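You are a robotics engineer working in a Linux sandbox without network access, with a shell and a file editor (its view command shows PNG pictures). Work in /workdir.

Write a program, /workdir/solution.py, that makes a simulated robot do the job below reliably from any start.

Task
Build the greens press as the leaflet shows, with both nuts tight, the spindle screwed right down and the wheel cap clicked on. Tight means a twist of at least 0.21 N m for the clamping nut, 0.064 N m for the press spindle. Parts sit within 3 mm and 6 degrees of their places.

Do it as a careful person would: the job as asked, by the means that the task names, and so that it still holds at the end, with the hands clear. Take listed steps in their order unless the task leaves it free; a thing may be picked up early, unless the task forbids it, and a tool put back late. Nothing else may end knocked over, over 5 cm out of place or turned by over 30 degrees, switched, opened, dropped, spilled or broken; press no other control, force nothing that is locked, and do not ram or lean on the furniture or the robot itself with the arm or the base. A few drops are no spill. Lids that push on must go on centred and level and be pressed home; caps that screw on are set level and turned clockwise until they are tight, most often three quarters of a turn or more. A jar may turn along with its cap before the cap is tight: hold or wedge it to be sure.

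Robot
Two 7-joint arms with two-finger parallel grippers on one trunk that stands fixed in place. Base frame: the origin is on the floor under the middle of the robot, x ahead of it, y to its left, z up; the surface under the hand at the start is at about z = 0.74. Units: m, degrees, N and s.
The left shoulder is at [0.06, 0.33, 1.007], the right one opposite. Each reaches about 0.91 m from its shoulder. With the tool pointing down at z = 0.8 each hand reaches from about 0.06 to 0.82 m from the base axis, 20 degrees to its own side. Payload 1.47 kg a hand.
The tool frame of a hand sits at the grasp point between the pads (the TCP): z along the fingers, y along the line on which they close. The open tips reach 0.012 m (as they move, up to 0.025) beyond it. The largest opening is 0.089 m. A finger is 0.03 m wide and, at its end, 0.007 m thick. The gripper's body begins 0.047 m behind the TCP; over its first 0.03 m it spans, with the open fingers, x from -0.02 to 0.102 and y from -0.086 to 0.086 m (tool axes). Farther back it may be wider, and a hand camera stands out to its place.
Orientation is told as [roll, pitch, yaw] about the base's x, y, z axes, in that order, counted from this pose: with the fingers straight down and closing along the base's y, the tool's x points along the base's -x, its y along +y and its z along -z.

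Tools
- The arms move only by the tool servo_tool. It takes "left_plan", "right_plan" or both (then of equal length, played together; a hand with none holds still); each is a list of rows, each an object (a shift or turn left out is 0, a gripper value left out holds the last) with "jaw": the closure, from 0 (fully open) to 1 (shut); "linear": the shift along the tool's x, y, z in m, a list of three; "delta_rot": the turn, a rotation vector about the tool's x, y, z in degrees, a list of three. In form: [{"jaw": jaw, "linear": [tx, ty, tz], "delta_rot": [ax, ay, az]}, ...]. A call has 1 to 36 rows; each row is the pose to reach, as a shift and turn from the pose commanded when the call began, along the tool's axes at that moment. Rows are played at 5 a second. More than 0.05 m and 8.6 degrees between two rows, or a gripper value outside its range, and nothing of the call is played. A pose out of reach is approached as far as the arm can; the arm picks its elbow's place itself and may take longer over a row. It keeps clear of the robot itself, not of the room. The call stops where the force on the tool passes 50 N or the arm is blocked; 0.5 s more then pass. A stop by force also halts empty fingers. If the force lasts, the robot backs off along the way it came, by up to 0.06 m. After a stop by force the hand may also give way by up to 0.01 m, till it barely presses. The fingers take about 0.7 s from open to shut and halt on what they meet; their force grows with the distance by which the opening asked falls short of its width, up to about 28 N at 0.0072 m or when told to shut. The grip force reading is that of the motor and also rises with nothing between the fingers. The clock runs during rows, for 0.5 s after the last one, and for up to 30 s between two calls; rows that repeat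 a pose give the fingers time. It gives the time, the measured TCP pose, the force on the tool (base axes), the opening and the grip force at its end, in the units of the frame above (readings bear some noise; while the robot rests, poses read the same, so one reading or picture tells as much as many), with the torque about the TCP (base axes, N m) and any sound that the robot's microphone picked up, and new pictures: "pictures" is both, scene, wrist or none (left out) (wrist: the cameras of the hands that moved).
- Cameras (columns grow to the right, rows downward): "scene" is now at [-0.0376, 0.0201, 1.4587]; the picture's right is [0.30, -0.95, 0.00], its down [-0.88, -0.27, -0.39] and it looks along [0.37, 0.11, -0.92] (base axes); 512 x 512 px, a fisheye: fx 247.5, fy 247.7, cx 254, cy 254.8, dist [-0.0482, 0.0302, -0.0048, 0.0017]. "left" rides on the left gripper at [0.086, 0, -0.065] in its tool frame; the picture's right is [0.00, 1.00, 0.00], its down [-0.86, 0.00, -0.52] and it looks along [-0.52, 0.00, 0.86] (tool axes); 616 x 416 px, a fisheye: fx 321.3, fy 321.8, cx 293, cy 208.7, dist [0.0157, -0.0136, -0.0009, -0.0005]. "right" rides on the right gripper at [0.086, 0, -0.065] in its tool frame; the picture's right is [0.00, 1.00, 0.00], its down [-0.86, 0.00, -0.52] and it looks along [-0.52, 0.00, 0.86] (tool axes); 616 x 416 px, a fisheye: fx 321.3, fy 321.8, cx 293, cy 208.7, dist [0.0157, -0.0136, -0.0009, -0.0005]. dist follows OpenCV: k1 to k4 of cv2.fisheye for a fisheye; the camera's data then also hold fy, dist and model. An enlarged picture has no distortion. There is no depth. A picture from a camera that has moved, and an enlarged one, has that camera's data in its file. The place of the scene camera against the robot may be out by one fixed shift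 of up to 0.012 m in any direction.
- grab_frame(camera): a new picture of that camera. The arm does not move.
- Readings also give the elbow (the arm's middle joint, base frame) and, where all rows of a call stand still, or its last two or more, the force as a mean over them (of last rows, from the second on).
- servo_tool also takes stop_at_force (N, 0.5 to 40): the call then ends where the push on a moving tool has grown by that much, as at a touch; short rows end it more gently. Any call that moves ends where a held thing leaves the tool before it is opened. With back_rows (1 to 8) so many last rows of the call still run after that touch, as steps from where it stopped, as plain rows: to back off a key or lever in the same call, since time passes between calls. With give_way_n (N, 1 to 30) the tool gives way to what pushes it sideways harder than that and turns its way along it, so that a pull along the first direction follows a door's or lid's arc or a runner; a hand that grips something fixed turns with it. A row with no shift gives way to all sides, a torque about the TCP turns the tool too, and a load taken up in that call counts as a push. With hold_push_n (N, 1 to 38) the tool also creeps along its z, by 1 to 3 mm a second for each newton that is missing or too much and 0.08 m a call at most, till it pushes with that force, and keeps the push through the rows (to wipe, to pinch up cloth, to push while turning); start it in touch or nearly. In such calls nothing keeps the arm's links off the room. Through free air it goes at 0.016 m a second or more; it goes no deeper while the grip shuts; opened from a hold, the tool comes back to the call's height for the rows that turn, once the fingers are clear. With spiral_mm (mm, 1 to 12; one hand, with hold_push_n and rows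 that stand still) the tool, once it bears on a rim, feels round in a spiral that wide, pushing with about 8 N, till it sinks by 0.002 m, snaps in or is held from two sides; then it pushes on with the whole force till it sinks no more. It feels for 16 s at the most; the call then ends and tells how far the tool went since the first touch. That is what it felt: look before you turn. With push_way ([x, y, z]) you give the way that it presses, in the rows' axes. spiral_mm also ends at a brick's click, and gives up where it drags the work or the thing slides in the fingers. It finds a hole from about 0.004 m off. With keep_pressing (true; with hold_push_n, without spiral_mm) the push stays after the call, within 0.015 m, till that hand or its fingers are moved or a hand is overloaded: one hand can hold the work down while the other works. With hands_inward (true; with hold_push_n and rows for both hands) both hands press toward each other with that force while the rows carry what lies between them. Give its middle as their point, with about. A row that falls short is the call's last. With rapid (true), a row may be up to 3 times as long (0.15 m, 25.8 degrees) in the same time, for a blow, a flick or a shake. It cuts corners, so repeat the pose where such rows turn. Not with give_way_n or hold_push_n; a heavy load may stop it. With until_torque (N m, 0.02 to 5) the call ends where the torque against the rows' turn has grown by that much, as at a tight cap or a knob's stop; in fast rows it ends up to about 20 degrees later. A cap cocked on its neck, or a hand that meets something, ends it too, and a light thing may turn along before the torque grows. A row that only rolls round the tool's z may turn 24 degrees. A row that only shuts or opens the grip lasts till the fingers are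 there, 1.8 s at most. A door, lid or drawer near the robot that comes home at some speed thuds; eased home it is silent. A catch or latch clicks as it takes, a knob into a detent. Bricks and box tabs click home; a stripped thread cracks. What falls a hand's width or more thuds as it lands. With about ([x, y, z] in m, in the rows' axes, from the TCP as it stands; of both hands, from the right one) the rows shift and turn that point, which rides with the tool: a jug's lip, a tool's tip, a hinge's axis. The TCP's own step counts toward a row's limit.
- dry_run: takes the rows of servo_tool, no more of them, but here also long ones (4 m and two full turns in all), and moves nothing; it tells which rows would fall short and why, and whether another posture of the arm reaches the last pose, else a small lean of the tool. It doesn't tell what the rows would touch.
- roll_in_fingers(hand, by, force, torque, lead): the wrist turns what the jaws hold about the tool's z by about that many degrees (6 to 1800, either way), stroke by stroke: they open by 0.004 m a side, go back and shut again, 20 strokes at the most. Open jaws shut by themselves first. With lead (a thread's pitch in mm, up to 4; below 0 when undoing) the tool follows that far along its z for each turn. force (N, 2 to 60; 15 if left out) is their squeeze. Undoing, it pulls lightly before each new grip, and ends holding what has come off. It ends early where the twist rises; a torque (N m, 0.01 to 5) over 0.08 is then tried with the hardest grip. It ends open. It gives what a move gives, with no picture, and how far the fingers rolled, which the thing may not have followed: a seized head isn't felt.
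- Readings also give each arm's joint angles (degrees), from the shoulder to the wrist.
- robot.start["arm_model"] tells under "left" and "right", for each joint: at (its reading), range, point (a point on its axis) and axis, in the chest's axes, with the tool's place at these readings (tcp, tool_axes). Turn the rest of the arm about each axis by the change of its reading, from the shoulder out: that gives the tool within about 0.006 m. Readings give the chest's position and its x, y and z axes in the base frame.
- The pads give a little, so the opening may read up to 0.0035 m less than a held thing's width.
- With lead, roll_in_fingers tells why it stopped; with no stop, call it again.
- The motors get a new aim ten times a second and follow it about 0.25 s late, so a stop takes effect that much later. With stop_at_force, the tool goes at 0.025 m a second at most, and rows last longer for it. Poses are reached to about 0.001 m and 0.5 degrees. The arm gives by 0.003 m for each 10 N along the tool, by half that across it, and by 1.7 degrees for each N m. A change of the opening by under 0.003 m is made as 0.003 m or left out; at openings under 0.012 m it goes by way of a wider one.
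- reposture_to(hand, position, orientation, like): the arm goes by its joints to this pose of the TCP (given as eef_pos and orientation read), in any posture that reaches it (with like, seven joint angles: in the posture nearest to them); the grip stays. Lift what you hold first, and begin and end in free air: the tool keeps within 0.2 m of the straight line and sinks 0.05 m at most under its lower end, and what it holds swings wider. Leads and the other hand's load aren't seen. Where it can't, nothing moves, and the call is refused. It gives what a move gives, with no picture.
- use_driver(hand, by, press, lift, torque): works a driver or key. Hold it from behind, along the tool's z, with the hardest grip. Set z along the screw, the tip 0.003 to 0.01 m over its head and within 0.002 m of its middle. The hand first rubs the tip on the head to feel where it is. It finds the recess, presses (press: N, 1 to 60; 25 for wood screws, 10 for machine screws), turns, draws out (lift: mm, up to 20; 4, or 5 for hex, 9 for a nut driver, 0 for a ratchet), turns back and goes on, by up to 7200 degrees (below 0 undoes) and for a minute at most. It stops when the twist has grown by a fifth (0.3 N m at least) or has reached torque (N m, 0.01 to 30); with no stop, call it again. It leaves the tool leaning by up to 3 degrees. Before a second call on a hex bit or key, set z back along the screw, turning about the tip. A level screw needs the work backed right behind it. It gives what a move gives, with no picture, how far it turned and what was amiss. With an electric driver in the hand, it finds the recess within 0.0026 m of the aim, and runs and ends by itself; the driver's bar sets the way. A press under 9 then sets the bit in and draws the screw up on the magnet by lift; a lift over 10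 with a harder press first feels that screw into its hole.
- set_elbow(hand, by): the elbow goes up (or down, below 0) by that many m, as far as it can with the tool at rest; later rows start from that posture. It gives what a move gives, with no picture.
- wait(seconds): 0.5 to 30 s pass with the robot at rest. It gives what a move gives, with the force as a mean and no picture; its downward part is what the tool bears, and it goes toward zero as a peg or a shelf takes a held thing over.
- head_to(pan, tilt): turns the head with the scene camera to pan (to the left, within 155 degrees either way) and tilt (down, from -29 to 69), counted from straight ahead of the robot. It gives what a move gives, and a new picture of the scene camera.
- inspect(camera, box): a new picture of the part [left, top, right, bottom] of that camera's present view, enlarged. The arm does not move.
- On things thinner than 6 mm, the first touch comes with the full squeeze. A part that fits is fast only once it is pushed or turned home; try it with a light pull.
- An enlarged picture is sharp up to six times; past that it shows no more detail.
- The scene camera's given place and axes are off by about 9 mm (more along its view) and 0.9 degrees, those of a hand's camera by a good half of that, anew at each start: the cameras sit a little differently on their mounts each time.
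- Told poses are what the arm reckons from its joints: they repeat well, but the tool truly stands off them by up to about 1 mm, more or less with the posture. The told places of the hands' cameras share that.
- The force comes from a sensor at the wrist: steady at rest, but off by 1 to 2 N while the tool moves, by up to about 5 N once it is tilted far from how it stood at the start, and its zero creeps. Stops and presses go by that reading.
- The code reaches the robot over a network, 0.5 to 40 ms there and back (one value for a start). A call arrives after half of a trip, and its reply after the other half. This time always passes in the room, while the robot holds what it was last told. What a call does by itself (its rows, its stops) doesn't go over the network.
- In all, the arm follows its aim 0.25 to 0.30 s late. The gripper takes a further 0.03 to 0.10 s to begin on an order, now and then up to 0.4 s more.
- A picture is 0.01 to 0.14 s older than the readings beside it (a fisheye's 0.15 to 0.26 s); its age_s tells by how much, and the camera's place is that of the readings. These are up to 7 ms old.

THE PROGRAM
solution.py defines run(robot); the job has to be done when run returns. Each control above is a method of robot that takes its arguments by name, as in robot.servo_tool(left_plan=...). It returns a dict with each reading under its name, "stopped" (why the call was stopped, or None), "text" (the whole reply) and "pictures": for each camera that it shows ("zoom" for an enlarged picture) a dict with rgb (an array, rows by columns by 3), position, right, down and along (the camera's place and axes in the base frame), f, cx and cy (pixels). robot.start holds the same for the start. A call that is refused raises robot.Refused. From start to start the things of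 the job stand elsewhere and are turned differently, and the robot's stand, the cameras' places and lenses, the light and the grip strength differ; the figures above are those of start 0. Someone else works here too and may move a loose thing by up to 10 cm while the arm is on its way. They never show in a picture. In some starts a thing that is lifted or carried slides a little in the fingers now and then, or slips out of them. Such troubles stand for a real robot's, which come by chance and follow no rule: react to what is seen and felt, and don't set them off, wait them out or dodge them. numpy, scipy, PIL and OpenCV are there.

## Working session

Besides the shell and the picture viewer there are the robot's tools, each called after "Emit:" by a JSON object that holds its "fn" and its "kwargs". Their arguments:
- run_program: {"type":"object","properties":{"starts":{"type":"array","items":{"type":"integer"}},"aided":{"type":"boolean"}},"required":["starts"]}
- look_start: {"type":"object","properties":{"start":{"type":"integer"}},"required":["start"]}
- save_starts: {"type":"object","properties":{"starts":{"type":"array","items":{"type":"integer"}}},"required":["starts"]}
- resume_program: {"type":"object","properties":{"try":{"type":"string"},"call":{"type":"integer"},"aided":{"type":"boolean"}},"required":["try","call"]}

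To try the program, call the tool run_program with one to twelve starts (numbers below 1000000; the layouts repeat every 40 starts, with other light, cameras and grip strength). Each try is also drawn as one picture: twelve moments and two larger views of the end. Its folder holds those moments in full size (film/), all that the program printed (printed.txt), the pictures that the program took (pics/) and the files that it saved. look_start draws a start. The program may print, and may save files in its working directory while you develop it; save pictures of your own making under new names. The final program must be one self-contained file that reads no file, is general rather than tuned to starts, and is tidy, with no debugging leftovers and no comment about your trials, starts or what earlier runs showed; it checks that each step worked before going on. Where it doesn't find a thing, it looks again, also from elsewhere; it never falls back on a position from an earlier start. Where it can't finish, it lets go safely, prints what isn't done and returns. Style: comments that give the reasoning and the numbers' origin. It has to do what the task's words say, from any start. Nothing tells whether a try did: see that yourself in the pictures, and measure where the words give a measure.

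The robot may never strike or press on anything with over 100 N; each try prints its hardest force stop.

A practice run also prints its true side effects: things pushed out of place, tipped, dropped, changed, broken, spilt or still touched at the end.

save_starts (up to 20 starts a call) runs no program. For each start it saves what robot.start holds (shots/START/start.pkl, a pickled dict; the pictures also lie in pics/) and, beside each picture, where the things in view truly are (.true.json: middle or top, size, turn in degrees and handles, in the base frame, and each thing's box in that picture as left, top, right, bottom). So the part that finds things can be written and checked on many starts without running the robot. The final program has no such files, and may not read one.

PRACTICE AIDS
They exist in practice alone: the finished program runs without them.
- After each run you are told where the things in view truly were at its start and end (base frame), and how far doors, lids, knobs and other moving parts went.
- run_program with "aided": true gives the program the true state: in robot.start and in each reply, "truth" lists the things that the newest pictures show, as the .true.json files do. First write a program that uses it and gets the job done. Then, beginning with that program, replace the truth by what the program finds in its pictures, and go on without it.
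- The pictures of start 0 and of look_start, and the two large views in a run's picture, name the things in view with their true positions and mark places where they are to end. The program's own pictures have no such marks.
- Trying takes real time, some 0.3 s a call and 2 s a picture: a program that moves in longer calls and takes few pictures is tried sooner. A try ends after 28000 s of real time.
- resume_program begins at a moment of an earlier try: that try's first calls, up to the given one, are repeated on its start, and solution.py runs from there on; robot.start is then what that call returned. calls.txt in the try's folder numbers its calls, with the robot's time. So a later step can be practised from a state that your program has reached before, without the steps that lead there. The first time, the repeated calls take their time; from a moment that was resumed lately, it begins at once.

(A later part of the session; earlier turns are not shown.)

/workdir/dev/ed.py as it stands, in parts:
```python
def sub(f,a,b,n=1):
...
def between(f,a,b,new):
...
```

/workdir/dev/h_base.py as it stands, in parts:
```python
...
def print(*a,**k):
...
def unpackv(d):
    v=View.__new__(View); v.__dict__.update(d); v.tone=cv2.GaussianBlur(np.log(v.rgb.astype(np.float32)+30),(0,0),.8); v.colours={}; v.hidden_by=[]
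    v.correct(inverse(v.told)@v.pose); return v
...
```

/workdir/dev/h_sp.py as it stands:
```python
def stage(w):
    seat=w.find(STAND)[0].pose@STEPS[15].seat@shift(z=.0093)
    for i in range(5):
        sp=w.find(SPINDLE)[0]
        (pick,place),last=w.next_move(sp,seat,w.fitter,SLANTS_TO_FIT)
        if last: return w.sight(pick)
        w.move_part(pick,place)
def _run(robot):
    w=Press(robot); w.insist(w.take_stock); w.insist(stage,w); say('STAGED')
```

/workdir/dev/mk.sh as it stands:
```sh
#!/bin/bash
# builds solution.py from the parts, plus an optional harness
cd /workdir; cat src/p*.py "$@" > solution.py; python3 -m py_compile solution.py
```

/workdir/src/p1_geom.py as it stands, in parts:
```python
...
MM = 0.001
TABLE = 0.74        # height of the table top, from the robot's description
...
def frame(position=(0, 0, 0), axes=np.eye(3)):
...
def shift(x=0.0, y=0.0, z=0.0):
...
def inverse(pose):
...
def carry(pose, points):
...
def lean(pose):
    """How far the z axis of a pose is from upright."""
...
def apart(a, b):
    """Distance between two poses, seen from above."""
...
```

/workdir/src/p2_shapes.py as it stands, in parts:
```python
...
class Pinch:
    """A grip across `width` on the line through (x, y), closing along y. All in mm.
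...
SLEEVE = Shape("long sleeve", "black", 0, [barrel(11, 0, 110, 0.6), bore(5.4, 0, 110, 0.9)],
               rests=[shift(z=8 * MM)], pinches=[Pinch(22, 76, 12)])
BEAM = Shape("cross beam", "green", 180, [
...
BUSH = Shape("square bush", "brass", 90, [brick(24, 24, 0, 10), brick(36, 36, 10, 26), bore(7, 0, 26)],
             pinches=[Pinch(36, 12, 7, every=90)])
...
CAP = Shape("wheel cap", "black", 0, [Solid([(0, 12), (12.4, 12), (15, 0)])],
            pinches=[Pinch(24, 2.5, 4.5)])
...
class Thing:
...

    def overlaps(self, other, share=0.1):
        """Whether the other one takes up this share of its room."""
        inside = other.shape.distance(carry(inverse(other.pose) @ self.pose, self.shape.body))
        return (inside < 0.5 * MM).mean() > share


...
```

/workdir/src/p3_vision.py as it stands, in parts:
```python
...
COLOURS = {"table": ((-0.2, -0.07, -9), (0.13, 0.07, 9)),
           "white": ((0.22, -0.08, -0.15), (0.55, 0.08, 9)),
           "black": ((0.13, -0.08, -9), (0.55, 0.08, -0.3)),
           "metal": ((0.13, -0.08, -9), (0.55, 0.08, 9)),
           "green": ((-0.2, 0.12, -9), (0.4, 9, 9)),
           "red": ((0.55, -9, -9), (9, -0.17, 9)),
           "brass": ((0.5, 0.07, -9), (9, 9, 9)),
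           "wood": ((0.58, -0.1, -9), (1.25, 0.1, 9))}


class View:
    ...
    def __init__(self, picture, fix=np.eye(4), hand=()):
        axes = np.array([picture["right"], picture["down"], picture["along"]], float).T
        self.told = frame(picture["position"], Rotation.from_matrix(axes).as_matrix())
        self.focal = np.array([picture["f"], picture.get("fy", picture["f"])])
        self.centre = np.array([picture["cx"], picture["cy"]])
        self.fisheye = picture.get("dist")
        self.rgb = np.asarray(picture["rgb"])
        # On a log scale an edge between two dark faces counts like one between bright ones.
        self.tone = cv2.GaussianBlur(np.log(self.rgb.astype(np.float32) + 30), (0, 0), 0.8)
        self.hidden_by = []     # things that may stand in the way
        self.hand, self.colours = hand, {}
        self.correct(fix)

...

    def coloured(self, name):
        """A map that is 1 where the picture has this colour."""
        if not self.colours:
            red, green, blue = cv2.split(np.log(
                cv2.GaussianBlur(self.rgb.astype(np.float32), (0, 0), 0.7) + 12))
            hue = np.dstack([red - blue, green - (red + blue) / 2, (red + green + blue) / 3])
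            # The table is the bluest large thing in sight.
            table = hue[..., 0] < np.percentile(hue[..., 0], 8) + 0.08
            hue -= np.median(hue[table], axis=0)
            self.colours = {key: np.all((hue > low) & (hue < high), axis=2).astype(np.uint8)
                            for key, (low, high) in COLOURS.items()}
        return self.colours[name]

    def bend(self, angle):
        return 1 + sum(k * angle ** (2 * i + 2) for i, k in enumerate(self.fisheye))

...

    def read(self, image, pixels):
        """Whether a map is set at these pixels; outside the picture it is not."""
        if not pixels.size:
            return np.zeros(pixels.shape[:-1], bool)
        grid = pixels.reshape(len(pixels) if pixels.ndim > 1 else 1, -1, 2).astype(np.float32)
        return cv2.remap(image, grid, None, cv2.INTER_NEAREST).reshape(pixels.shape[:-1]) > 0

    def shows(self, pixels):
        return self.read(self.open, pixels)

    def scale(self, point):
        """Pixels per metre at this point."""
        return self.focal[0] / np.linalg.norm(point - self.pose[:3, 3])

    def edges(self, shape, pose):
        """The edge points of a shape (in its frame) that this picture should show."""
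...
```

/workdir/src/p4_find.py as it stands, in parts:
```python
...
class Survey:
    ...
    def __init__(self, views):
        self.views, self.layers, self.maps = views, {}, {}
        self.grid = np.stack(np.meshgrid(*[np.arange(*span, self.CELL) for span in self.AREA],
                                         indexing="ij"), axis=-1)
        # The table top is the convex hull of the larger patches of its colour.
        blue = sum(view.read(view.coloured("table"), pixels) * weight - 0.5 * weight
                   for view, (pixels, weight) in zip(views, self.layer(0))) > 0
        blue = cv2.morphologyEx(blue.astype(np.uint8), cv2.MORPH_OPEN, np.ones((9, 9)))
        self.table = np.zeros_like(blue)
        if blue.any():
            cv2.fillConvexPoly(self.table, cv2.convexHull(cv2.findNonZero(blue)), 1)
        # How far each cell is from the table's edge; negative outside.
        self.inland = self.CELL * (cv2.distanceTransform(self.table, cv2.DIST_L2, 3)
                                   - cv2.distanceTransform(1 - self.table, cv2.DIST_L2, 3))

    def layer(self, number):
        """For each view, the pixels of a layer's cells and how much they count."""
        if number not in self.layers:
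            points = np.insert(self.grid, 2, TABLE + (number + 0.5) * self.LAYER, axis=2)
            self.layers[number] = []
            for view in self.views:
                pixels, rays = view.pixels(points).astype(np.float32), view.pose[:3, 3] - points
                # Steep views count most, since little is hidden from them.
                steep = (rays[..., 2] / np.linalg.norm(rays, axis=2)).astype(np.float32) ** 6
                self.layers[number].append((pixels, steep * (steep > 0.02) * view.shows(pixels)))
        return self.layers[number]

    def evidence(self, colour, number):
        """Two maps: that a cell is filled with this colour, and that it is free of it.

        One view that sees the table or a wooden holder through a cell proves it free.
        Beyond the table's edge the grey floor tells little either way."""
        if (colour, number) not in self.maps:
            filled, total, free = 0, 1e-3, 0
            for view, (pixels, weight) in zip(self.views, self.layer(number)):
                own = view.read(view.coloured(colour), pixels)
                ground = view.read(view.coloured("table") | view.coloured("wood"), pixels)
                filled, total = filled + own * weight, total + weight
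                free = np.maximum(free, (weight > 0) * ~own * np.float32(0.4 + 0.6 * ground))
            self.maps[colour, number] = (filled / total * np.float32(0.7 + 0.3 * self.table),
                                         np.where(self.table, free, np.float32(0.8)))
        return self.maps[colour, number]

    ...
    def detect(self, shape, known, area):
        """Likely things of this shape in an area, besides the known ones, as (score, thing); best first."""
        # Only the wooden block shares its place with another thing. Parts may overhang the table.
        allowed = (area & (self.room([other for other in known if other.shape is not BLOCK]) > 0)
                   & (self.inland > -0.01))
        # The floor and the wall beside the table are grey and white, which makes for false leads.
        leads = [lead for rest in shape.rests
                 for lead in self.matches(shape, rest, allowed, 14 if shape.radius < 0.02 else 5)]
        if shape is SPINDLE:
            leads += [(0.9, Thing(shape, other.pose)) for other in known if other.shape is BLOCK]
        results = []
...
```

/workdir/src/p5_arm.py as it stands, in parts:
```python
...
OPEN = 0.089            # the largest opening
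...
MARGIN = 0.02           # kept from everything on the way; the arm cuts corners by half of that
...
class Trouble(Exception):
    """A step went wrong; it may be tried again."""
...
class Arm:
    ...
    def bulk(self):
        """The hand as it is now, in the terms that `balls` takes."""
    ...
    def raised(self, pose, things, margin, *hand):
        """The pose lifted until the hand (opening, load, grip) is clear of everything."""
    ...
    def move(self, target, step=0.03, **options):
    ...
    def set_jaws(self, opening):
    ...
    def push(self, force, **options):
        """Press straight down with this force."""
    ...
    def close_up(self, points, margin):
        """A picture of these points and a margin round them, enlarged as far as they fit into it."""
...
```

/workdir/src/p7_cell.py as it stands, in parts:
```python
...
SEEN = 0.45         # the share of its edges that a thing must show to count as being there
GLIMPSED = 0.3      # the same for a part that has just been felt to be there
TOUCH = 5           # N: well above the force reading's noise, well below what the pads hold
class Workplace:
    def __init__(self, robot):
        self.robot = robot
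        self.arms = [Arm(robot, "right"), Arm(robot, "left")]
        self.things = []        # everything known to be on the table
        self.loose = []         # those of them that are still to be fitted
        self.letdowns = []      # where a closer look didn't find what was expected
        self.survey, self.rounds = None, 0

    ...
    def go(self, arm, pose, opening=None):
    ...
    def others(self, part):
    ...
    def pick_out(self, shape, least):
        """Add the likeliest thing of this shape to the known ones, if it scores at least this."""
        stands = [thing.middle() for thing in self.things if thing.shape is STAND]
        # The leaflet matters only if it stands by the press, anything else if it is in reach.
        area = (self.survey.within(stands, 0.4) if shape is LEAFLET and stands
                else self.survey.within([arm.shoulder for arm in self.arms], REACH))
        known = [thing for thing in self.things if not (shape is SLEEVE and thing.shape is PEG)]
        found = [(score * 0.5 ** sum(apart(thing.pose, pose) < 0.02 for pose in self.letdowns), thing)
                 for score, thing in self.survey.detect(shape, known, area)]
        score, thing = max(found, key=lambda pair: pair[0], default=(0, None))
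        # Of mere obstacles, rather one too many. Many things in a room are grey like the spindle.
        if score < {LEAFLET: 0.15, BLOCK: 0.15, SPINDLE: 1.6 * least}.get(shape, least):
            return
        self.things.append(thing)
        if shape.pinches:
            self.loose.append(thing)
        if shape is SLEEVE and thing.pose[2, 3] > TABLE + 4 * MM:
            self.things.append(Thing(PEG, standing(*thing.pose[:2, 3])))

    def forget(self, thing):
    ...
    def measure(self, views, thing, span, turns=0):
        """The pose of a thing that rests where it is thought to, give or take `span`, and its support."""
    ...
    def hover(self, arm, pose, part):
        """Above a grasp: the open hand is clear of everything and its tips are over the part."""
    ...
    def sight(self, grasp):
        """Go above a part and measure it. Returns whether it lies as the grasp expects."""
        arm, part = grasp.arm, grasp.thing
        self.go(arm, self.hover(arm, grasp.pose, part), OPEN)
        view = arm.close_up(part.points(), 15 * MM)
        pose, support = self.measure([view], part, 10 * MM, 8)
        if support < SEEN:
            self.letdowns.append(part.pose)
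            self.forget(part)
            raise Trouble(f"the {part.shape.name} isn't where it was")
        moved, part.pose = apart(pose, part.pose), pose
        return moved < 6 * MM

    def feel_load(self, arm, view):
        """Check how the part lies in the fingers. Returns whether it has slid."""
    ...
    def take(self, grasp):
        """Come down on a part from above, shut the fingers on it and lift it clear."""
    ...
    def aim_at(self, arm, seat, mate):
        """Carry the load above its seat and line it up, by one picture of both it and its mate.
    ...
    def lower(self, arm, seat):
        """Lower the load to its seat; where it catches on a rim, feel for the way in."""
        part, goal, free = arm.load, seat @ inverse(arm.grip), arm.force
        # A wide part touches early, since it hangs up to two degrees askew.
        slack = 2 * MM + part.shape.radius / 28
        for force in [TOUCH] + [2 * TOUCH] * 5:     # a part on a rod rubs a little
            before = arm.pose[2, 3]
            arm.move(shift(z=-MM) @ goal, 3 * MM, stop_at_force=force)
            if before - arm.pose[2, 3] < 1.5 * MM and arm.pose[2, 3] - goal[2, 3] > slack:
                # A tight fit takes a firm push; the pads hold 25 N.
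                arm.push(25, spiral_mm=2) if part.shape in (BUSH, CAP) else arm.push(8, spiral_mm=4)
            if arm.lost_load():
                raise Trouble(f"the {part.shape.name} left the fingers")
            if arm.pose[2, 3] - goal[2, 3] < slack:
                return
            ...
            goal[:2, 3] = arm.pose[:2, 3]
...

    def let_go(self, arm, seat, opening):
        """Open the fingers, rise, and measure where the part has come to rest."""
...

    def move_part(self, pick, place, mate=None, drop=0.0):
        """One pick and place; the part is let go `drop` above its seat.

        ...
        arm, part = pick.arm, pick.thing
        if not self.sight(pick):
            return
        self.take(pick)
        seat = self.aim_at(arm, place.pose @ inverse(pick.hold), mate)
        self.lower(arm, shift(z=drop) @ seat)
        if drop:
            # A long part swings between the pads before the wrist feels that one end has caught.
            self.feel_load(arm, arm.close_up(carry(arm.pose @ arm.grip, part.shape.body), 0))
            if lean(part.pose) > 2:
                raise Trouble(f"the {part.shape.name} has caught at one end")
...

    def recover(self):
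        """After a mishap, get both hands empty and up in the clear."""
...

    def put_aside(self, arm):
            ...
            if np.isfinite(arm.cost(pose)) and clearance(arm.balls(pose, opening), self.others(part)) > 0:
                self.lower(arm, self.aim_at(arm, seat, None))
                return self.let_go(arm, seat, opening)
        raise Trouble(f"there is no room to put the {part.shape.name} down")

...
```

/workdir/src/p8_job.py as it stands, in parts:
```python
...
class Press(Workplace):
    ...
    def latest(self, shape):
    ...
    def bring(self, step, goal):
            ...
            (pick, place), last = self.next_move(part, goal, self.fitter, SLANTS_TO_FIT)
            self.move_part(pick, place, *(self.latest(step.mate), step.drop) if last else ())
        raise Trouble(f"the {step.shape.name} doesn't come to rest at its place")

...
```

```bash
cd /workdir; cat > /tmp/e1.py <<'EOF'
exec(open('/workdir/dev/ed.py').read())
V='src/p3_vision.py'; F='src/p4_find.py'; C='src/p7_cell.py'; J='src/p8_job.py'
sub(V,'''           "wood": ((0.58, -0.1, -9), (1.25, 0.1, 9))}
''','''           "wood": ((0.58, -0.1, -9), (1.25, 0.1, 9))}
BITS = {name: np.uint8(1 << number) for number, name in enumerate(COLOURS)}
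''')
sub(V,"        self.hand, self.colours = hand, {}\n","        self.hand = hand\n")
between(V,"    def coloured(self","    def bend(",'''    def colours(self):
        """A map of the picture with a bit set for each colour that a pixel may have."""
        red, green, blue = cv2.split(np.log(cv2.GaussianBlur(self.rgb.astype(np.float32), (0, 0), 0.7) + 12))
        hue = np.dstack([red - blue, green - (red + blue) / 2, (red + green + blue) / 3])
        # The table is the bluest large thing in sight.
        table = hue[..., 0] < np.percentile(hue[..., 0], 8) + 0.08
        hue -= np.median(hue[table], axis=0)
        return sum(np.all((hue > low) & (hue < high), axis=2) * BITS[name]
                   for name, (low, high) in COLOURS.items())

''')
between(V,"    def read(self, image","    def scale(",'''    def shows(self, pixels):
        """Whether these pixels lie in the picture and clear of the fingers."""
        if not pixels.size:
            return np.zeros(pixels.shape[:-1], bool)
        grid = pixels.reshape(len(pixels), -1, 2).astype(np.float32)
        return cv2.remap(self.open, grid, None, cv2.INTER_NEAREST).reshape(pixels.shape[:-1]) > 0

''')
sub(F,'''        self.views, self.layers, self.maps = views, {}, {}
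''','''        self.views, self.colours = views, [view.colours() for view in views]
        self.layers, self.maps = {}, {}
''')
sub(F,'''        blue = sum(view.read(view.coloured("table"), pixels) * weight - 0.5 * weight
                   for view, (pixels, weight) in zip(views, self.layer(0))) > 0
''','''        blue = sum(((seen & BITS["table"] > 0) - 0.5) * weight for seen, weight in self.layer(0)) > 0
''')
between(F,"    def layer(self","    def evidence(",'''    def layer(self, number):
        """For each view, the colours seen through a layer's cells and how much they count (0 to 255)."""
        if number not in self.layers:
            points = np.insert(self.grid, 2, TABLE + (number + 0.5) * self.LAYER, axis=2).astype(np.float32)
            self.layers[number] = []
            for view, colours in zip(self.views, self.colours):
                pixels, rays = view.pixels(points).astype(np.float32), view.pose[:3, 3] - points
                # Steep views count most, since little is hidden from them.
                steep = (rays[..., 2] / np.linalg.norm(rays, axis=2)) ** 6
                weight = (255 * steep * (steep > 0.02) * view.shows(pixels)).astype(np.uint8)
                self.layers[number].append((cv2.remap(colours, pixels, None, cv2.INTER_NEAREST), weight))
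        return self.layers[number]

''')
between(F,"            filled, total, free = 0, 1e-3, 0","            self.maps[colour, number] =",'''            filled, total, free = np.zeros((3, *self.table.shape), np.float32)
            for seen, weight in self.layer(number):
                own, ground = seen & BITS[colour] > 0, seen & (BITS["table"] | BITS["wood"]) > 0
                filled, total = filled + own * weight, total + weight
                free = np.maximum(free, (weight > 0) * ~own * np.float32(0.4 + 0.6 * ground))
''')
sub(F,"filled / total * np.float32","filled / (total + 0.3) * np.float32")
sub(F,'''        # Only the wooden block shares''','''        self.maps = {key: maps for key, maps in self.maps.items() if key[0] == shape.colour}    # saves memory
        # Only the wooden block shares''')

# letdowns
sub(C,"self.letdowns = []      # where a closer look didn't find what was expected","self.letdowns = []      # things that turned out not to be as they were thought")
sub(C,'''        found = [(score * 0.5 ** sum(apart(thing.pose, pose) < 0.02 for pose in self.letdowns), thing)
''','''        found = [(score * 0.5 ** sum(thing.resembles(other) for other in self.letdowns), thing)
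''')
sub(C,"self.letdowns.append(part.pose)","self.letdowns.append(part)",0)
sub('src/p2_shapes.py','''    def overlaps(self''','''    def resembles(self, other):
        return (self.shape is other.shape and apart(self.pose, other.pose) < 0.02
                and np.dot(self.pose[:3, 2], other.pose[:3, 2]) > 0.9)

    def overlaps(self''')

between(C,"    def let_go(self","    def recover(",'''    def let_go(self, arm, seat, opening, least=GLIMPSED):
        """Open the fingers, rise, and measure where the part has come to rest."""
        part, arm.load = arm.load, None
        part.pose = frame(np.r_[(arm.pose @ arm.grip)[:2, 3], seat[2, 3]], seat[:3, :3])
        arm.set_jaws(opening)
        arm.move(self.hover(arm, arm.pose, part), 0.015)
        arm.set_jaws(OPEN)
        pose, support = self.measure([arm.close_up(part.points(), 10 * MM)], part, 4 * MM, 4)
        if support < least:
            self.forget(part)
            raise Trouble(f"the {part.shape.name} isn't where it was put")
        part.pose = pose

    def set_down(self, arm, spot, opening):
        """Put the load on the bare table and let go at the first touch; more pushing would tip it."""
        goal = spot @ inverse(arm.grip)
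        self.go(arm, arm.raised(goal, self.others(arm.load), MARGIN, *arm.bulk()))
        arm.move(shift(z=-4 * MM) @ goal, 2 * MM, stop_at_force=TOUCH)
        self.let_go(arm, spot, opening, SEEN)

    def put_on(self, arm, seat, opening, mate, drop):
        """Put the load on its seat, or let it go `drop` above."""
        part = arm.load
        seat = self.aim_at(arm, seat, mate)
        self.lower(arm, shift(z=drop) @ seat)
        if drop:
            # A long part swings between the pads before the wrist feels that one end has caught.
            self.feel_load(arm, arm.close_up(carry(arm.pose @ arm.grip, part.shape.body), 0))
            if lean(part.pose) > 2:
                raise Trouble(f"the {part.shape.name} has caught at one end")
        self.let_go(arm, seat, opening)

''')
sub(C,'''                self.lower(arm, self.aim_at(arm, seat, None))
                return self.let_go(arm, seat, opening)
''','''                return self.set_down(arm, seat, opening)
''')
sub(C,'''                arm.push(25, spiral_mm=2) if part.shape in (BUSH, CAP) else arm.push(8, spiral_mm=4)
''','''                push, spiral = (25, 2) if part.shape in (BUSH, CAP) else (8, 4)
                arm.push(push, spiral_mm=spiral)
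''')
sub(J,'''            self.move_part(pick, place, *(self.latest(step.mate), step.drop) if last else ())
''','''            if not self.sight(pick):
                continue
            self.take(pick)
            end = place.pose @ inverse(pick.hold)
            if last:
                self.put_on(pick.arm, end, pick.opening, self.latest(step.mate), step.drop)
            else:
                self.set_down(pick.arm, end, pick.opening)
''')
sub('dev/h_sp.py','''        w.move_part(pick,place)''','''        if w.sight(pick): w.take(pick); w.set_down(pick.arm,place.pose@inverse(pick.hold),pick.opening)''')
sub('src/p2_shapes.py',"rests=[shift(z=8 * MM)], pinches=[Pinch(22, 76, 12)])","rests=[shift(z=8 * MM)], pinches=[Pinch(22, 76, 12)])")
EOF
python3 /tmp/e1.py && dev/mk.sh dev/h_base.py dev/h_job.py && cat dev/tools.py | head -20; /usr/bin/time -v python3 dev/det.py 037_start162:0 037_start124:0 2>&1 | grep -E "037_|Maximum res|Error|line"
```

```text
import sys,glob,pickle,json,os
sys.path.insert(0,'/workdir/dev')
import numpy as np, cv2
from cam import tile
np.set_printoptions(precision=4,suppress=True,linewidth=200)
for f in sorted(glob.glob('/workdir/src/p*.py')): exec(compile(open(f).read(),f,'exec'))
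def loadpic(path):
    path=path.replace('.png','').replace('.json','')
    d=json.load(open(path+'.json')); d['rgb']=cv2.imread(path+'.png')[...,::-1].copy(); return d
def overlay(view,items,up=1,crop=False):
    im=cv2.resize(view.rgb,None,fx=up,fy=up,interpolation=cv2.INTER_CUBIC) if up!=1 else view.rgb.copy()
    al=[]
    for shape,pose in items:
        p,w=view.edges(shape,pose)
        if not len(p): continue
        px,n=view.outline(inverse(view.pose)@pose,p,w); off,cl=view.nearest_edges(px,n,3)
        al.append(px)
        for q,o,c in zip((px+.5)*up-.5,off,cl):
            cv2.circle(im,(int(q[0]*16),int(q[1]*16)),16,(0,255,0) if c>.2 and abs(o)<1.5 else (255,0,255),-1,cv2.LINE_AA,4)
    if crop and al:
bash: line 478: /usr/bin/time: No such file or directory
```

```bash
cd /workdir; cat >> dev/det.py <<'EOF'
import resource; print('peak MB',resource.getrusage(resource.RUSAGE_SELF).ru_maxrss//1024)
EOF
python3 dev/det.py 037_start162:0 037_start124:0 2>&1 | tail; cp -r src /tmp/src_new; cp src_bak3/* src/; python3 dev/det.py 037_start124:0 2>&1 | tail -3; cp /tmp/src_new/* src/
```

```text
Traceback (most recent call last):
  File "/workdir/dev/det.py", line 11, in <module>
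    n,V=views_of(a); T=truth(n); w=Workplace(Fake()); w.survey=Survey(V); t0=time.time(); out=[]
                                                               ~~~~~~^^^
  File "/workdir/src/p4_find.py", line 12, in __init__
    self.views, self.colours = views, [view.colours() for view in views]
                                       ~~~~~~~~~~~~^^
TypeError: 'dict' object is not callable
037_start124:0 38s nut 0.83|0.08 e80; spindle 0.70|0.30 (array([ 0.8 , -0.1 ,  0.75]), 80)
peak MB 563
```

```bash
cd /workdir; sed -i 's/ v.colours={};//' dev/sv.py dev/h_base.py; python3 dev/det.py 037_start162:0 037_start124:0 2>&1 | tail
```

```text
037_start162:0 42s nut 0.86|0.85 e105; spindle 0.65|0.42 (array([ 0.82, -0.29,  0.75]), 80); spacer 0.41|0.16 e1
037_start124:0 40s nut 0.83|0.08 e80; spindle 0.70|0.30 (array([ 0.8 , -0.1 ,  0.75]), 80)
peak MB 265
```

```bash
cd /workdir; dev/mk.sh dev/h_base.py dev/h_job.py
```

```text
(no output)
```

Emit:
{"fn": "run_program", "kwargs": {"starts": [200,202,204,205,207,208,209,212,213,214]}}

```text
start 200: the program ran to its end; ended at 1152 s after 576 calls; force stops 0; side effects: none; picture: runs/038_start200/film.png
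truly, at the start (base frame, m): press stand middle [0.522, 0.128, 0.83], turned -89.0 degrees; drip dish middle [0.534, 0.387, 0.754], turned -93.0 degrees; cross trivet middle [0.377, 0.611, 0.746], turned -143.0 degrees; strainer cup middle [0.351, 0.409, 0.77], turned 3.0 degrees; press plate middle [0.535, -0.085, 0.777], turned -90.0 degrees; long sleeve middle [0.672, 0.543, 0.803], turned -100.0 degrees; cross beam middle [0.301, 0.194, 0.746], turned -87.0 degrees; short spacer middle [0.509, -0.303, 0.748], turned -29.0 degrees; thick washer middle [0.322, -0.235, 0.744], turned 175.0 degrees; long sleeve middle [0.662, 0.488, 0.803], turned -100.0 degrees; cross beam middle [0.385, 0.185, 0.746], turned -89.0 degrees; short spacer middle [0.403, -0.224, 0.748], turned -129.0 degrees; thick washer middle [0.344, -0.302, 0.744], turned 20.0 degrees; square bush middle [0.272, 0.026, 0.753], turned 69.0 degrees; hand wheel middle [0.394, -0.107, 0.749], turned 25.0 degrees; clamping nut middle [0.495, -0.234, 0.748], turned -36.0 degrees
truly, at the end (base frame, m): press stand middle [0.522, 0.128, 0.83], turned -89.0 degrees; drip dish middle [0.521, 0.129, 0.764], turned -167.0 degrees; cross trivet middle [0.522, 0.129, 0.76], turned 136.0 degrees; strainer cup middle [0.397, 0.318, 0.781], turned -21.0 degrees; press plate middle [0.535, -0.085, 0.777], turned -90.0 degrees; long sleeve middle [0.672, 0.543, 0.803], turned -100.0 degrees; cross beam middle [0.301, 0.194, 0.746], turned -87.0 degrees; short spacer middle [0.509, -0.303, 0.748], turned -29.0 degrees; thick washer middle [0.322, -0.235, 0.744], turned 175.0 degrees; long sleeve middle [0.662, 0.488, 0.803], turned -100.0 degrees; cross beam middle [0.385, 0.185, 0.746], turned -89.0 degrees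; short spacer middle [0.403, -0.224, 0.748], turned -129.0 degrees; thick washer middle [0.344, -0.302, 0.744], turned 20.0 degrees; square bush middle [0.272, 0.026, 0.753], turned 69.0 degrees; hand wheel middle [0.327, -0.086, 0.749], turned 26.0 degrees; clamping nut middle [0.495, -0.234, 0.748], turned -36.0 degrees
TROUBLE the left hand didn't arrive: stopped in row 5 (left hand): the held thing left the tool; the commanded pose is now the measured one
TROUBLE the left hand didn't arrive: stopped in row 8 (left hand): the held thing left the tool; the commanded pose is now the measured one
TROUBLE the strainer cup isn't where it was
TROUBLE the strainer cup isn't where it was
TROUBLE the strainer cup is nowhere to be seen
TROUBLE the strainer cup is nowhere to be seen
TROUBLE the strainer cup is nowhere to be seen
TROUBLE it went wrong too often
calls 576 t1301 jmax [109.  54.  72. 164.  43. 100. 150.]

start 202: the program ran to its end; ended at 2287 s after 959 calls; force stops 0; side effects: none; picture: runs/038_start202/film.png
truly, at the start (base frame, m): press stand middle [0.625, 0.146, 0.83], turned -91.0 degrees; drip dish middle [0.662, 0.408, 0.754], turned -89.0 degrees; cross trivet middle [0.552, 0.617, 0.746], turned -94.0 degrees; strainer cup middle [0.428, 0.391, 0.77], turned -80.0 degrees; press plate middle [0.673, -0.07, 0.777], turned 85.0 degrees; long sleeve middle [0.719, 0.591, 0.803], turned -61.0 degrees; cross beam middle [0.374, 0.152, 0.746], turned -91.0 degrees; short spacer middle [0.466, -0.233, 0.748], turned 82.0 degrees; thick washer middle [0.805, -0.097, 0.744], turned 50.0 degrees; long sleeve middle [0.747, 0.542, 0.803], turned -61.0 degrees; cross beam middle [0.454, 0.161, 0.746], turned 80.0 degrees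; short spacer middle [0.337, -0.251, 0.748], turned 135.0 degrees; thick washer middle [0.384, -0.262, 0.744], turned 106.0 degrees; square bush middle [0.468, -0.297, 0.753], turned 166.0 degrees; hand wheel middle [0.423, -0.048, 0.749], turned -87.0 degrees; clamping nut middle [0.474, -0.182, 0.748], turned 88.0 degrees
truly, at the end (base frame, m): press stand middle [0.625, 0.146, 0.83], turned -91.0 degrees; drip dish middle [0.626, 0.147, 0.764], turned -150.0 degrees; strainer cup middle [0.627, 0.145, 0.796], turned -155.0 degrees; press plate middle [0.625, 0.147, 0.807], turned 99.0 degrees; long sleeve middle [0.623, 0.041, 0.805], turned -94.0 degrees; cross beam middle [0.625, 0.146, 0.894], turned -91.0 degrees; thick washer middle [0.628, 0.251, 0.905], turned 86.0 degrees; long sleeve middle [0.627, 0.251, 0.805], turned -98.0 degrees; cross beam middle [0.625, 0.146, 0.866], turned 89.0 degrees; short spacer middle [0.623, 0.041, 0.88], turned 170.0 degrees; thick washer middle [0.623, 0.041, 0.904], turned 133.0 degrees; square bush middle [0.625, 0.146, 0.875], turned 178.0 degrees; hand wheel middle [0.456, 0.027, 0.749], turned -150.0 degrees; clamping nut middle [0.627, 0.251, 0.917], turned -97.0 degrees; clamping nut middle [0.623, 0.041, 0.917], turned -134.0 degrees; press spindle middle [0.625, 0.146, 0.897], turned -130.0 degrees
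TROUBLE the left hand didn't arrive: stopped in row 9 (left hand): the held thing left the tool; the commanded pose is now the measured one
TROUBLE the left hand didn't arrive: stopped in row 13 (left hand): the held thing left the tool; the commanded pose is now the measured one
TROUBLE the hand wheel isn't where it was
TROUBLE the hand wheel isn't where it was
TROUBLE the hand wheel isn't where it was
TROUBLE the hand wheel is nowhere to be seen
TROUBLE the hand wheel is nowhere to be seen
TROUBLE it went wrong too often
calls 959 t2783 jmax [167.  89. 143. 152. 164. 117. 175.]

start 204: the program ran to its end; ended at 1122 s after 537 calls; force stops 0; side effects: none; picture: runs/038_start204/film.png
truly, at the start (base frame, m): press stand middle [0.56, 0.189, 0.83], turned -90.0 degrees; drip dish middle [0.601, 0.442, 0.754], turned -98.0 degrees; cross trivet middle [0.502, 0.681, 0.746], turned 97.0 degrees; strainer cup middle [0.41, 0.478, 0.77], turned -80.0 degrees; press plate middle [0.585, -0.035, 0.777], turned -90.0 degrees; long sleeve middle [0.666, 0.65, 0.803], turned -94.0 degrees; cross beam middle [0.341, 0.173, 0.746], turned -95.0 degrees; short spacer middle [0.491, -0.262, 0.748], turned -18.0 degrees; thick washer middle [0.378, -0.217, 0.744], turned -89.0 degrees; long sleeve middle [0.662, 0.594, 0.803], turned -94.0 degrees; cross beam middle [0.424, 0.215, 0.746], turned -93.0 degrees; short spacer middle [0.352, -0.081, 0.748], turned -117.0 degrees; thick washer middle [0.443, -0.124, 0.744], turned -93.0 degrees; square bush middle [0.685, -0.099, 0.753], turned 81.0 degrees; hand wheel middle [0.437, -0.024, 0.749], turned -92.0 degrees; clamping nut middle [0.483, -0.178, 0.748], turned -12.0 degrees
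truly, at the end (base frame, m): press stand middle [0.56, 0.189, 0.83], turned -90.0 degrees; drip dish middle [0.561, 0.188, 0.764], turned -173.0 degrees; cross trivet middle [0.56, 0.188, 0.76], turned 45.0 degrees; strainer cup middle [0.559, 0.188, 0.796], turned -169.0 degrees; press plate middle [0.56, 0.189, 0.807], turned -75.0 degrees; long sleeve middle [0.643, 0.415, 0.75], turned 153.0 degrees; cross beam middle [0.341, 0.173, 0.746], turned -95.0 degrees; short spacer middle [0.491, -0.262, 0.748], turned -18.0 degrees; thick washer middle [0.378, -0.217, 0.744], turned -89.0 degrees; long sleeve middle [0.56, 0.295, 0.805], turned -64.0 degrees; cross beam middle [0.424, 0.215, 0.746], turned -93.0 degrees; short spacer middle [0.352, -0.081, 0.748], turned -117.0 degrees; thick washer middle [0.443, -0.124, 0.744], turned -93.0 degrees; square bush middle [0.685, -0.099, 0.753], turned 81.0 degrees; hand wheel middle [0.437, -0.024, 0.749], turned -92.0 degrees; clamping nut middle [0.483, -0.178, 0.748], turned -12.0 degrees
TROUBLE the left hand didn't arrive: stopped in row 13 (left hand): the held thing left the tool; the commanded pose is now the measured one
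TROUBLE the long sleeve isn't where it was
TROUBLE the long sleeve isn't where it was
TROUBLE the long sleeve isn't where it was
TROUBLE the long sleeve isn't where it was
TROUBLE the long sleeve is nowhere to be seen
TROUBLE it went wrong too often
calls 537 t1253 jmax [ 61.  52.  59. 148.  54.  99. 149.]

start 205: the program ran to its end; ended at 1567 s after 676 calls; force stops 0; side effects: none; picture: runs/038_start205/film.png
truly, at the start (base frame, m): press stand middle [0.627, 0.242, 0.83], turned -91.0 degrees; drip dish middle [0.632, 0.483, 0.754], turned -89.0 degrees; cross trivet middle [0.504, 0.69, 0.746], turned 104.0 degrees; strainer cup middle [0.454, 0.464, 0.77], turned -87.0 degrees; press plate middle [0.635, 0.015, 0.777], turned -90.0 degrees; long sleeve middle [0.707, 0.68, 0.803], turned -85.0 degrees; cross beam middle [0.391, 0.223, 0.746], turned -97.0 degrees; short spacer middle [0.745, -0.133, 0.748], turned 160.0 degrees; thick washer middle [0.373, -0.057, 0.744], turned 18.0 degrees; long sleeve middle [0.712, 0.624, 0.803], turned -85.0 degrees; cross beam middle [0.481, 0.22, 0.746], turned -98.0 degrees; short spacer middle [0.352, 0.066, 0.748], turned 121.0 degrees; thick washer middle [0.391, -0.184, 0.744], turned 42.0 degrees; square bush middle [0.446, -0.148, 0.753], turned 4.0 degrees; hand wheel middle [0.507, -0.016, 0.749], turned 91.0 degrees; clamping nut middle [0.599, -0.101, 0.748], turned 38.0 degrees
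truly, at the end (base frame, m): press stand middle [0.627, 0.242, 0.83], turned -91.0 degrees; drip dish middle [0.627, 0.242, 0.764], turned -151.0 degrees; strainer cup middle [0.628, 0.243, 0.796], turned -177.0 degrees; press plate middle [0.628, 0.243, 0.807], turned -76.0 degrees; long sleeve middle [0.625, 0.137, 0.805], turned -161.0 degrees; cross beam middle [0.627, 0.243, 0.894], turned -91.0 degrees; short spacer middle [0.625, 0.137, 0.88], turned -158.0 degrees; thick washer middle [0.629, 0.346, 0.905], turned 66.0 degrees; long sleeve middle [0.629, 0.347, 0.805], turned -130.0 degrees; cross beam middle [0.627, 0.242, 0.866], turned -91.0 degrees; thick washer middle [0.625, 0.137, 0.904], turned 86.0 degrees; square bush middle [0.628, 0.242, 0.875], turned 88.0 degrees; hand wheel middle [0.628, 0.243, 0.927], turned 81.0 degrees; clamping nut middle [0.629, 0.347, 0.917], turned -110.0 degrees; clamping nut middle [0.625, 0.137, 0.917], turned 161.0 degrees; press spindle middle [0.628, 0.242, 0.898], turned 171.0 degrees
TROUBLE the press spindle didn't come along: stopped in row 3 (left hand): the held thing left the tool; the commanded pose is now the measured one
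calls 676 t2155 jmax [174.  86. 148. 170.  87. 117. 175.]

start 207: the program ran to its end; ended at 1548 s after 638 calls; force stops 0; side effects: none; picture: runs/038_start207/film.png
truly, at the start (base frame, m): press stand middle [0.678, 0.089, 0.83], turned -95.0 degrees; drip dish middle [0.692, 0.325, 0.754], turned -93.0 degrees; cross trivet middle [0.58, 0.538, 0.746], turned 66.0 degrees; strainer cup middle [0.511, 0.333, 0.77], turned -92.0 degrees; press plate middle [0.705, -0.136, 0.777], turned -85.0 degrees; long sleeve middle [0.785, 0.517, 0.803], turned -65.0 degrees; cross beam middle [0.447, 0.12, 0.746], turned -86.0 degrees; short spacer middle [0.479, -0.257, 0.748], turned -101.0 degrees; thick washer middle [0.717, -0.249, 0.744], turned 88.0 degrees; long sleeve middle [0.808, 0.466, 0.803], turned -65.0 degrees; cross beam middle [0.53, 0.108, 0.746], turned -92.0 degrees; short spacer middle [0.892, -0.162, 0.748], turned -172.0 degrees; thick washer middle [0.662, -0.284, 0.744], turned 180.0 degrees; square bush middle [0.52, -0.209, 0.753], turned -178.0 degrees; hand wheel middle [0.555, -0.117, 0.749], turned -85.0 degrees; clamping nut middle [0.616, -0.246, 0.748], turned 89.0 degrees
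truly, at the end (base frame, m): press stand middle [0.678, 0.089, 0.83], turned -95.0 degrees; drip dish middle [0.68, 0.09, 0.764], turned -143.0 degrees; strainer cup middle [0.677, 0.09, 0.796], turned -170.0 degrees; press plate middle [0.678, 0.09, 0.807], turned -105.0 degrees; long sleeve middle [0.669, -0.016, 0.805], turned -129.0 degrees; cross beam middle [0.678, 0.089, 0.894], turned -95.0 degrees; short spacer middle [0.669, -0.016, 0.88], turned -77.0 degrees; long sleeve middle [0.687, 0.193, 0.805], turned -115.0 degrees; cross beam middle [0.678, 0.088, 0.866], turned -95.0 degrees; thick washer middle [0.668, -0.015, 0.905], turned -148.0 degrees; square bush middle [0.679, 0.089, 0.875], turned -95.0 degrees; hand wheel middle [0.679, 0.089, 0.927], turned -41.0 degrees; clamping nut middle [0.687, 0.194, 0.917], turned 90.0 degrees; clamping nut middle [0.669, -0.016, 0.917], turned -109.0 degrees; press spindle middle [0.679, 0.089, 0.898], turned -133.0 degrees; wheel cap middle [0.679, 0.089, 0.944], turned -93.0 degrees
calls 638 t2051 jmax [122.  81. 166. 142.  88. 110. 175.]

start 208: the program ran to its end; ended at 1488 s after 617 calls; force stops 0; side effects: none; picture: runs/038_start208/film.png
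truly, at the start (base frame, m): press stand middle [0.595, 0.257, 0.83], turned -89.0 degrees; drip dish middle [0.63, 0.48, 0.754], turned -90.0 degrees; cross trivet middle [0.453, 0.698, 0.746], turned -22.0 degrees; strainer cup middle [0.462, 0.498, 0.77], turned -81.0 degrees; press plate middle [0.625, 0.018, 0.777], turned -89.0 degrees; long sleeve middle [0.687, 0.662, 0.803], turned -72.0 degrees; cross beam middle [0.408, 0.249, 0.746], turned -87.0 degrees; short spacer middle [0.354, 0.178, 0.748], turned -176.0 degrees; thick washer middle [0.396, -0.148, 0.744], turned -128.0 degrees; long sleeve middle [0.705, 0.609, 0.803], turned -72.0 degrees; cross beam middle [0.47, 0.24, 0.746], turned -90.0 degrees; short spacer middle [0.456, -0.126, 0.748], turned 156.0 degrees; thick washer middle [0.407, -0.209, 0.744], turned 26.0 degrees; square bush middle [0.474, -0.21, 0.753], turned -101.0 degrees; hand wheel middle [0.488, 0.037, 0.749], turned -89.0 degrees; clamping nut middle [0.441, -0.073, 0.748], turned 171.0 degrees
truly, at the end (base frame, m): press stand middle [0.595, 0.257, 0.83], turned -89.0 degrees; drip dish middle [0.593, 0.255, 0.764], turned -148.0 degrees; strainer cup middle [0.595, 0.257, 0.796], turned -169.0 degrees; press plate middle [0.594, 0.257, 0.807], turned -73.0 degrees; long sleeve middle [0.597, 0.152, 0.805], turned -70.0 degrees; cross beam middle [0.595, 0.257, 0.894], turned -89.0 degrees; thick washer middle [0.593, 0.362, 0.904], turned -66.0 degrees; long sleeve middle [0.592, 0.362, 0.805], turned -108.0 degrees; cross beam middle [0.595, 0.257, 0.866], turned -89.0 degrees; short spacer middle [0.597, 0.152, 0.88], turned -172.0 degrees; thick washer middle [0.598, 0.152, 0.905], turned 73.0 degrees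; square bush middle [0.595, 0.257, 0.875], turned -89.0 degrees; hand wheel middle [0.596, 0.257, 0.927], turned -68.0 degrees; clamping nut middle [0.597, 0.152, 0.917], turned -54.0 degrees; clamping nut middle [0.592, 0.362, 0.917], turned 152.0 degrees; press spindle middle [0.595, 0.257, 0.898], turned 22.0 degrees
TROUBLE the press spindle didn't come along: stopped in row 3 (left hand): the held thing left the tool; the commanded pose is now the measured one
calls 617 t2063 jmax [168.  91. 144. 158.  91. 118. 176.]

start 209: the program ran to its end; ended at 1824 s after 782 calls; force stops 0; side effects: none; picture: runs/038_start209/film.png
truly, at the start (base frame, m): press stand middle [0.61, 0.193, 0.83], turned -94.0 degrees; drip dish middle [0.633, 0.431, 0.754], turned -93.0 degrees; cross trivet middle [0.562, 0.671, 0.746], turned -28.0 degrees; strainer cup middle [0.418, 0.441, 0.77], turned -93.0 degrees; press plate middle [0.656, -0.043, 0.777], turned -88.0 degrees; long sleeve middle [0.805, 0.511, 0.803], turned -112.0 degrees; cross beam middle [0.382, 0.217, 0.746], turned -96.0 degrees; short spacer middle [0.613, -0.273, 0.748], turned 30.0 degrees; thick washer middle [0.403, -0.121, 0.744], turned 154.0 degrees; long sleeve middle [0.784, 0.459, 0.803], turned -112.0 degrees; cross beam middle [0.46, 0.173, 0.746], turned -89.0 degrees; short spacer middle [0.845, -0.19, 0.748], turned -37.0 degrees; thick washer middle [0.393, -0.261, 0.744], turned -70.0 degrees; square bush middle [0.37, 0.03, 0.753], turned -5.0 degrees; hand wheel middle [0.512, -0.039, 0.749], turned -86.0 degrees; clamping nut middle [0.507, -0.153, 0.748], turned -115.0 degrees
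truly, at the end (base frame, m): press stand middle [0.61, 0.193, 0.83], turned -94.0 degrees; drip dish middle [0.611, 0.192, 0.764], turned -176.0 degrees; strainer cup middle [0.61, 0.195, 0.796], turned 172.0 degrees; press plate middle [0.611, 0.193, 0.807], turned -76.0 degrees; long sleeve middle [0.603, 0.089, 0.805], turned -116.0 degrees; cross beam middle [0.61, 0.193, 0.894], turned -94.0 degrees; short spacer middle [0.603, 0.089, 0.88], turned 71.0 degrees; thick washer middle [0.618, 0.298, 0.904], turned -151.0 degrees; long sleeve middle [0.618, 0.298, 0.805], turned -161.0 degrees; cross beam middle [0.611, 0.194, 0.866], turned -94.0 degrees; thick washer middle [0.603, 0.089, 0.904], turned -29.0 degrees; square bush middle [0.611, 0.193, 0.875], turned -4.0 degrees; hand wheel middle [0.512, -0.039, 0.749], turned -86.0 degrees; clamping nut middle [0.617, 0.298, 0.917], turned -82.0 degrees; clamping nut middle [0.603, 0.089, 0.917], turned -74.0 degrees; press spindle middle [0.581, -0.187, 0.755], turned -44.0 degrees
TROUBLE the left hand didn't arrive: stopped in row 4 (left hand): the held thing left the tool; the commanded pose is now the measured one
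TROUBLE the press spindle isn't where it was
TROUBLE the press spindle isn't where it was
TROUBLE the press spindle isn't where it was
TROUBLE the fingers shut to 0 mm on the press spindle
TROUBLE the fingers met something on their way to the press spindle
TROUBLE the fingers shut to 0 mm on the press spindle
TROUBLE it went wrong too often
calls 782 t2287 jmax [168.  88. 165. 156.  92. 121. 175.]

start 212: the program ran to its end; ended at 1473 s after 605 calls; force stops 0; side effects: none; picture: runs/038_start212/film.png
truly, at the start (base frame, m): press stand middle [0.68, 0.153, 0.83], turned -86.0 degrees; drip dish middle [0.658, 0.386, 0.754], turned -90.0 degrees; cross trivet middle [0.654, 0.583, 0.746], turned 131.0 degrees; strainer cup middle [0.475, 0.352, 0.77], turned -86.0 degrees; press plate middle [0.695, -0.079, 0.777], turned -94.0 degrees; long sleeve middle [0.802, 0.578, 0.803], turned -79.0 degrees; cross beam middle [0.45, 0.116, 0.746], turned -87.0 degrees; short spacer middle [0.406, -0.182, 0.748], turned 143.0 degrees; thick washer middle [0.49, -0.316, 0.744], turned 38.0 degrees; long sleeve middle [0.813, 0.523, 0.803], turned -79.0 degrees; cross beam middle [0.521, 0.128, 0.746], turned -89.0 degrees; short spacer middle [0.444, -0.321, 0.748], turned -1.0 degrees; thick washer middle [0.415, -0.239, 0.744], turned 43.0 degrees; square bush middle [0.483, -0.206, 0.753], turned -147.0 degrees; hand wheel middle [0.555, -0.084, 0.749], turned 92.0 degrees; clamping nut middle [0.643, -0.197, 0.748], turned -26.0 degrees
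truly, at the end (base frame, m): press stand middle [0.68, 0.153, 0.83], turned -86.0 degrees; drip dish middle [0.681, 0.153, 0.764], turned 153.0 degrees; strainer cup middle [0.68, 0.152, 0.796], turned -175.0 degrees; press plate middle [0.681, 0.153, 0.807], turned -75.0 degrees; long sleeve middle [0.687, 0.048, 0.805], turned -135.0 degrees; cross beam middle [0.68, 0.154, 0.894], turned -86.0 degrees; short spacer middle [0.673, 0.258, 0.88], turned -168.0 degrees; thick washer middle [0.687, 0.048, 0.904], turned 73.0 degrees; long sleeve middle [0.674, 0.258, 0.805], turned -75.0 degrees; cross beam middle [0.68, 0.153, 0.866], turned -86.0 degrees; short spacer middle [0.687, 0.048, 0.88], turned 35.0 degrees; square bush middle [0.681, 0.153, 0.875], turned -87.0 degrees; hand wheel middle [0.681, 0.153, 0.927], turned 84.0 degrees; clamping nut middle [0.673, 0.258, 0.917], turned -25.0 degrees; clamping nut middle [0.687, 0.048, 0.917], turned -30.0 degrees; press spindle middle [0.681, 0.153, 0.898], turned -95.0 degrees
calls 605 t2098 jmax [ 69.  74.  61. 143.  45. 103. 163.]

start 213: the program ran to its end; ended at 1523 s after 623 calls; force stops 0; side effects: none; picture: runs/038_start213/film.png
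truly, at the start (base frame, m): press stand middle [0.592, 0.15, 0.83], turned -93.0 degrees; drip dish middle [0.604, 0.386, 0.754], turned -94.0 degrees; cross trivet middle [0.473, 0.578, 0.746], turned -80.0 degrees; strainer cup middle [0.415, 0.38, 0.77], turned -85.0 degrees; press plate middle [0.607, -0.067, 0.777], turned -89.0 degrees; long sleeve middle [0.634, 0.591, 0.803], turned -79.0 degrees; cross beam middle [0.332, 0.116, 0.746], turned -86.0 degrees; short spacer middle [0.329, -0.208, 0.748], turned 22.0 degrees; thick washer middle [0.329, -0.071, 0.744], turned -164.0 degrees; long sleeve middle [0.645, 0.536, 0.803], turned -79.0 degrees; cross beam middle [0.421, 0.163, 0.746], turned -97.0 degrees; short spacer middle [0.791, -0.312, 0.748], turned 174.0 degrees; thick washer middle [0.656, -0.18, 0.744], turned -67.0 degrees; square bush middle [0.545, -0.188, 0.753], turned -119.0 degrees; hand wheel middle [0.458, -0.058, 0.749], turned -173.0 degrees; clamping nut middle [0.474, -0.21, 0.748], turned -95.0 degrees
truly, at the end (base frame, m): press stand middle [0.592, 0.15, 0.83], turned -93.0 degrees; drip dish middle [0.59, 0.149, 0.764], turned -171.0 degrees; strainer cup middle [0.592, 0.15, 0.796], turned -162.0 degrees; press plate middle [0.592, 0.15, 0.807], turned -77.0 degrees; long sleeve middle [0.587, 0.045, 0.805], turned -81.0 degrees; cross beam middle [0.592, 0.15, 0.894], turned -93.0 degrees; thick washer middle [0.597, 0.255, 0.904], turned -108.0 degrees; long sleeve middle [0.597, 0.255, 0.805], turned -96.0 degrees; cross beam middle [0.592, 0.149, 0.866], turned -93.0 degrees; short spacer middle [0.586, 0.045, 0.88], turned -173.0 degrees; thick washer middle [0.586, 0.045, 0.904], turned -40.0 degrees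; square bush middle [0.592, 0.149, 0.875], turned -95.0 degrees; hand wheel middle [0.592, 0.148, 0.927], turned -104.0 degrees; clamping nut middle [0.597, 0.255, 0.917], turned -80.0 degrees; clamping nut middle [0.587, 0.045, 0.917], turned -136.0 degrees; press spindle middle [0.592, 0.149, 0.898], turned -104.0 degrees
calls 623 t2098 jmax [174.  84. 159. 154. 172. 110. 176.]

start 214: the program ran to its end; ended at 1895 s after 825 calls; force stops 0; side effects: none; picture: runs/038_start214/film.png
truly, at the start (base frame, m): press stand middle [0.645, 0.14, 0.83], turned -92.0 degrees; drip dish middle [0.64, 0.373, 0.754], turned -95.0 degrees; cross trivet middle [0.609, 0.608, 0.746], turned 80.0 degrees; strainer cup middle [0.422, 0.388, 0.77], turned -88.0 degrees; press plate middle [0.655, -0.11, 0.777], turned -154.0 degrees; long sleeve middle [0.767, 0.53, 0.803], turned -91.0 degrees; cross beam middle [0.388, 0.129, 0.746], turned -87.0 degrees; short spacer middle [0.368, -0.312, 0.748], turned -171.0 degrees; thick washer middle [0.488, -0.247, 0.744], turned 130.0 degrees; long sleeve middle [0.766, 0.474, 0.803], turned -91.0 degrees; cross beam middle [0.459, 0.17, 0.746], turned -92.0 degrees; short spacer middle [0.494, -0.312, 0.748], turned 50.0 degrees; thick washer middle [0.416, -0.253, 0.744], turned -145.0 degrees; square bush middle [0.835, -0.17, 0.753], turned 117.0 degrees; hand wheel middle [0.45, -0.085, 0.749], turned -98.0 degrees; clamping nut middle [0.513, -0.176, 0.748], turned -79.0 degrees
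truly, at the end (base frame, m): press stand middle [0.645, 0.14, 0.83], turned -92.0 degrees; drip dish middle [0.646, 0.139, 0.764], turned -170.0 degrees; strainer cup middle [0.645, 0.14, 0.796], turned -165.0 degrees; press plate middle [0.645, 0.14, 0.807], turned -140.0 degrees; long sleeve middle [0.642, 0.035, 0.805], turned -110.0 degrees; cross beam middle [0.645, 0.14, 0.894], turned -92.0 degrees; short spacer middle [0.642, 0.035, 0.88], turned -143.0 degrees; thick washer middle [0.648, 0.245, 0.904], turned -170.0 degrees; long sleeve middle [0.648, 0.245, 0.805], turned -63.0 degrees; cross beam middle [0.645, 0.14, 0.866], turned -92.0 degrees; thick washer middle [0.641, 0.035, 0.904], turned -117.0 degrees; square bush middle [0.646, 0.139, 0.875], turned -92.0 degrees; hand wheel middle [0.45, -0.085, 0.749], turned -98.0 degrees; clamping nut middle [0.648, 0.245, 0.917], turned -79.0 degrees; clamping nut middle [0.642, 0.035, 0.917], turned 96.0 degrees; press spindle middle [0.588, -0.264, 0.755], turned 165.0 degrees
TROUBLE the press spindle isn't where it was
TROUBLE no hand can take the press spindle to its place
TROUBLE the press spindle isn't where it was
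TROUBLE the press spindle isn't where it was
TROUBLE the press spindle isn't where it was
TROUBLE the press spindle isn't where it was
TROUBLE it went wrong too often
calls 825 t2385 jmax [124.  90. 164. 150.  62.  98. 159.]
```

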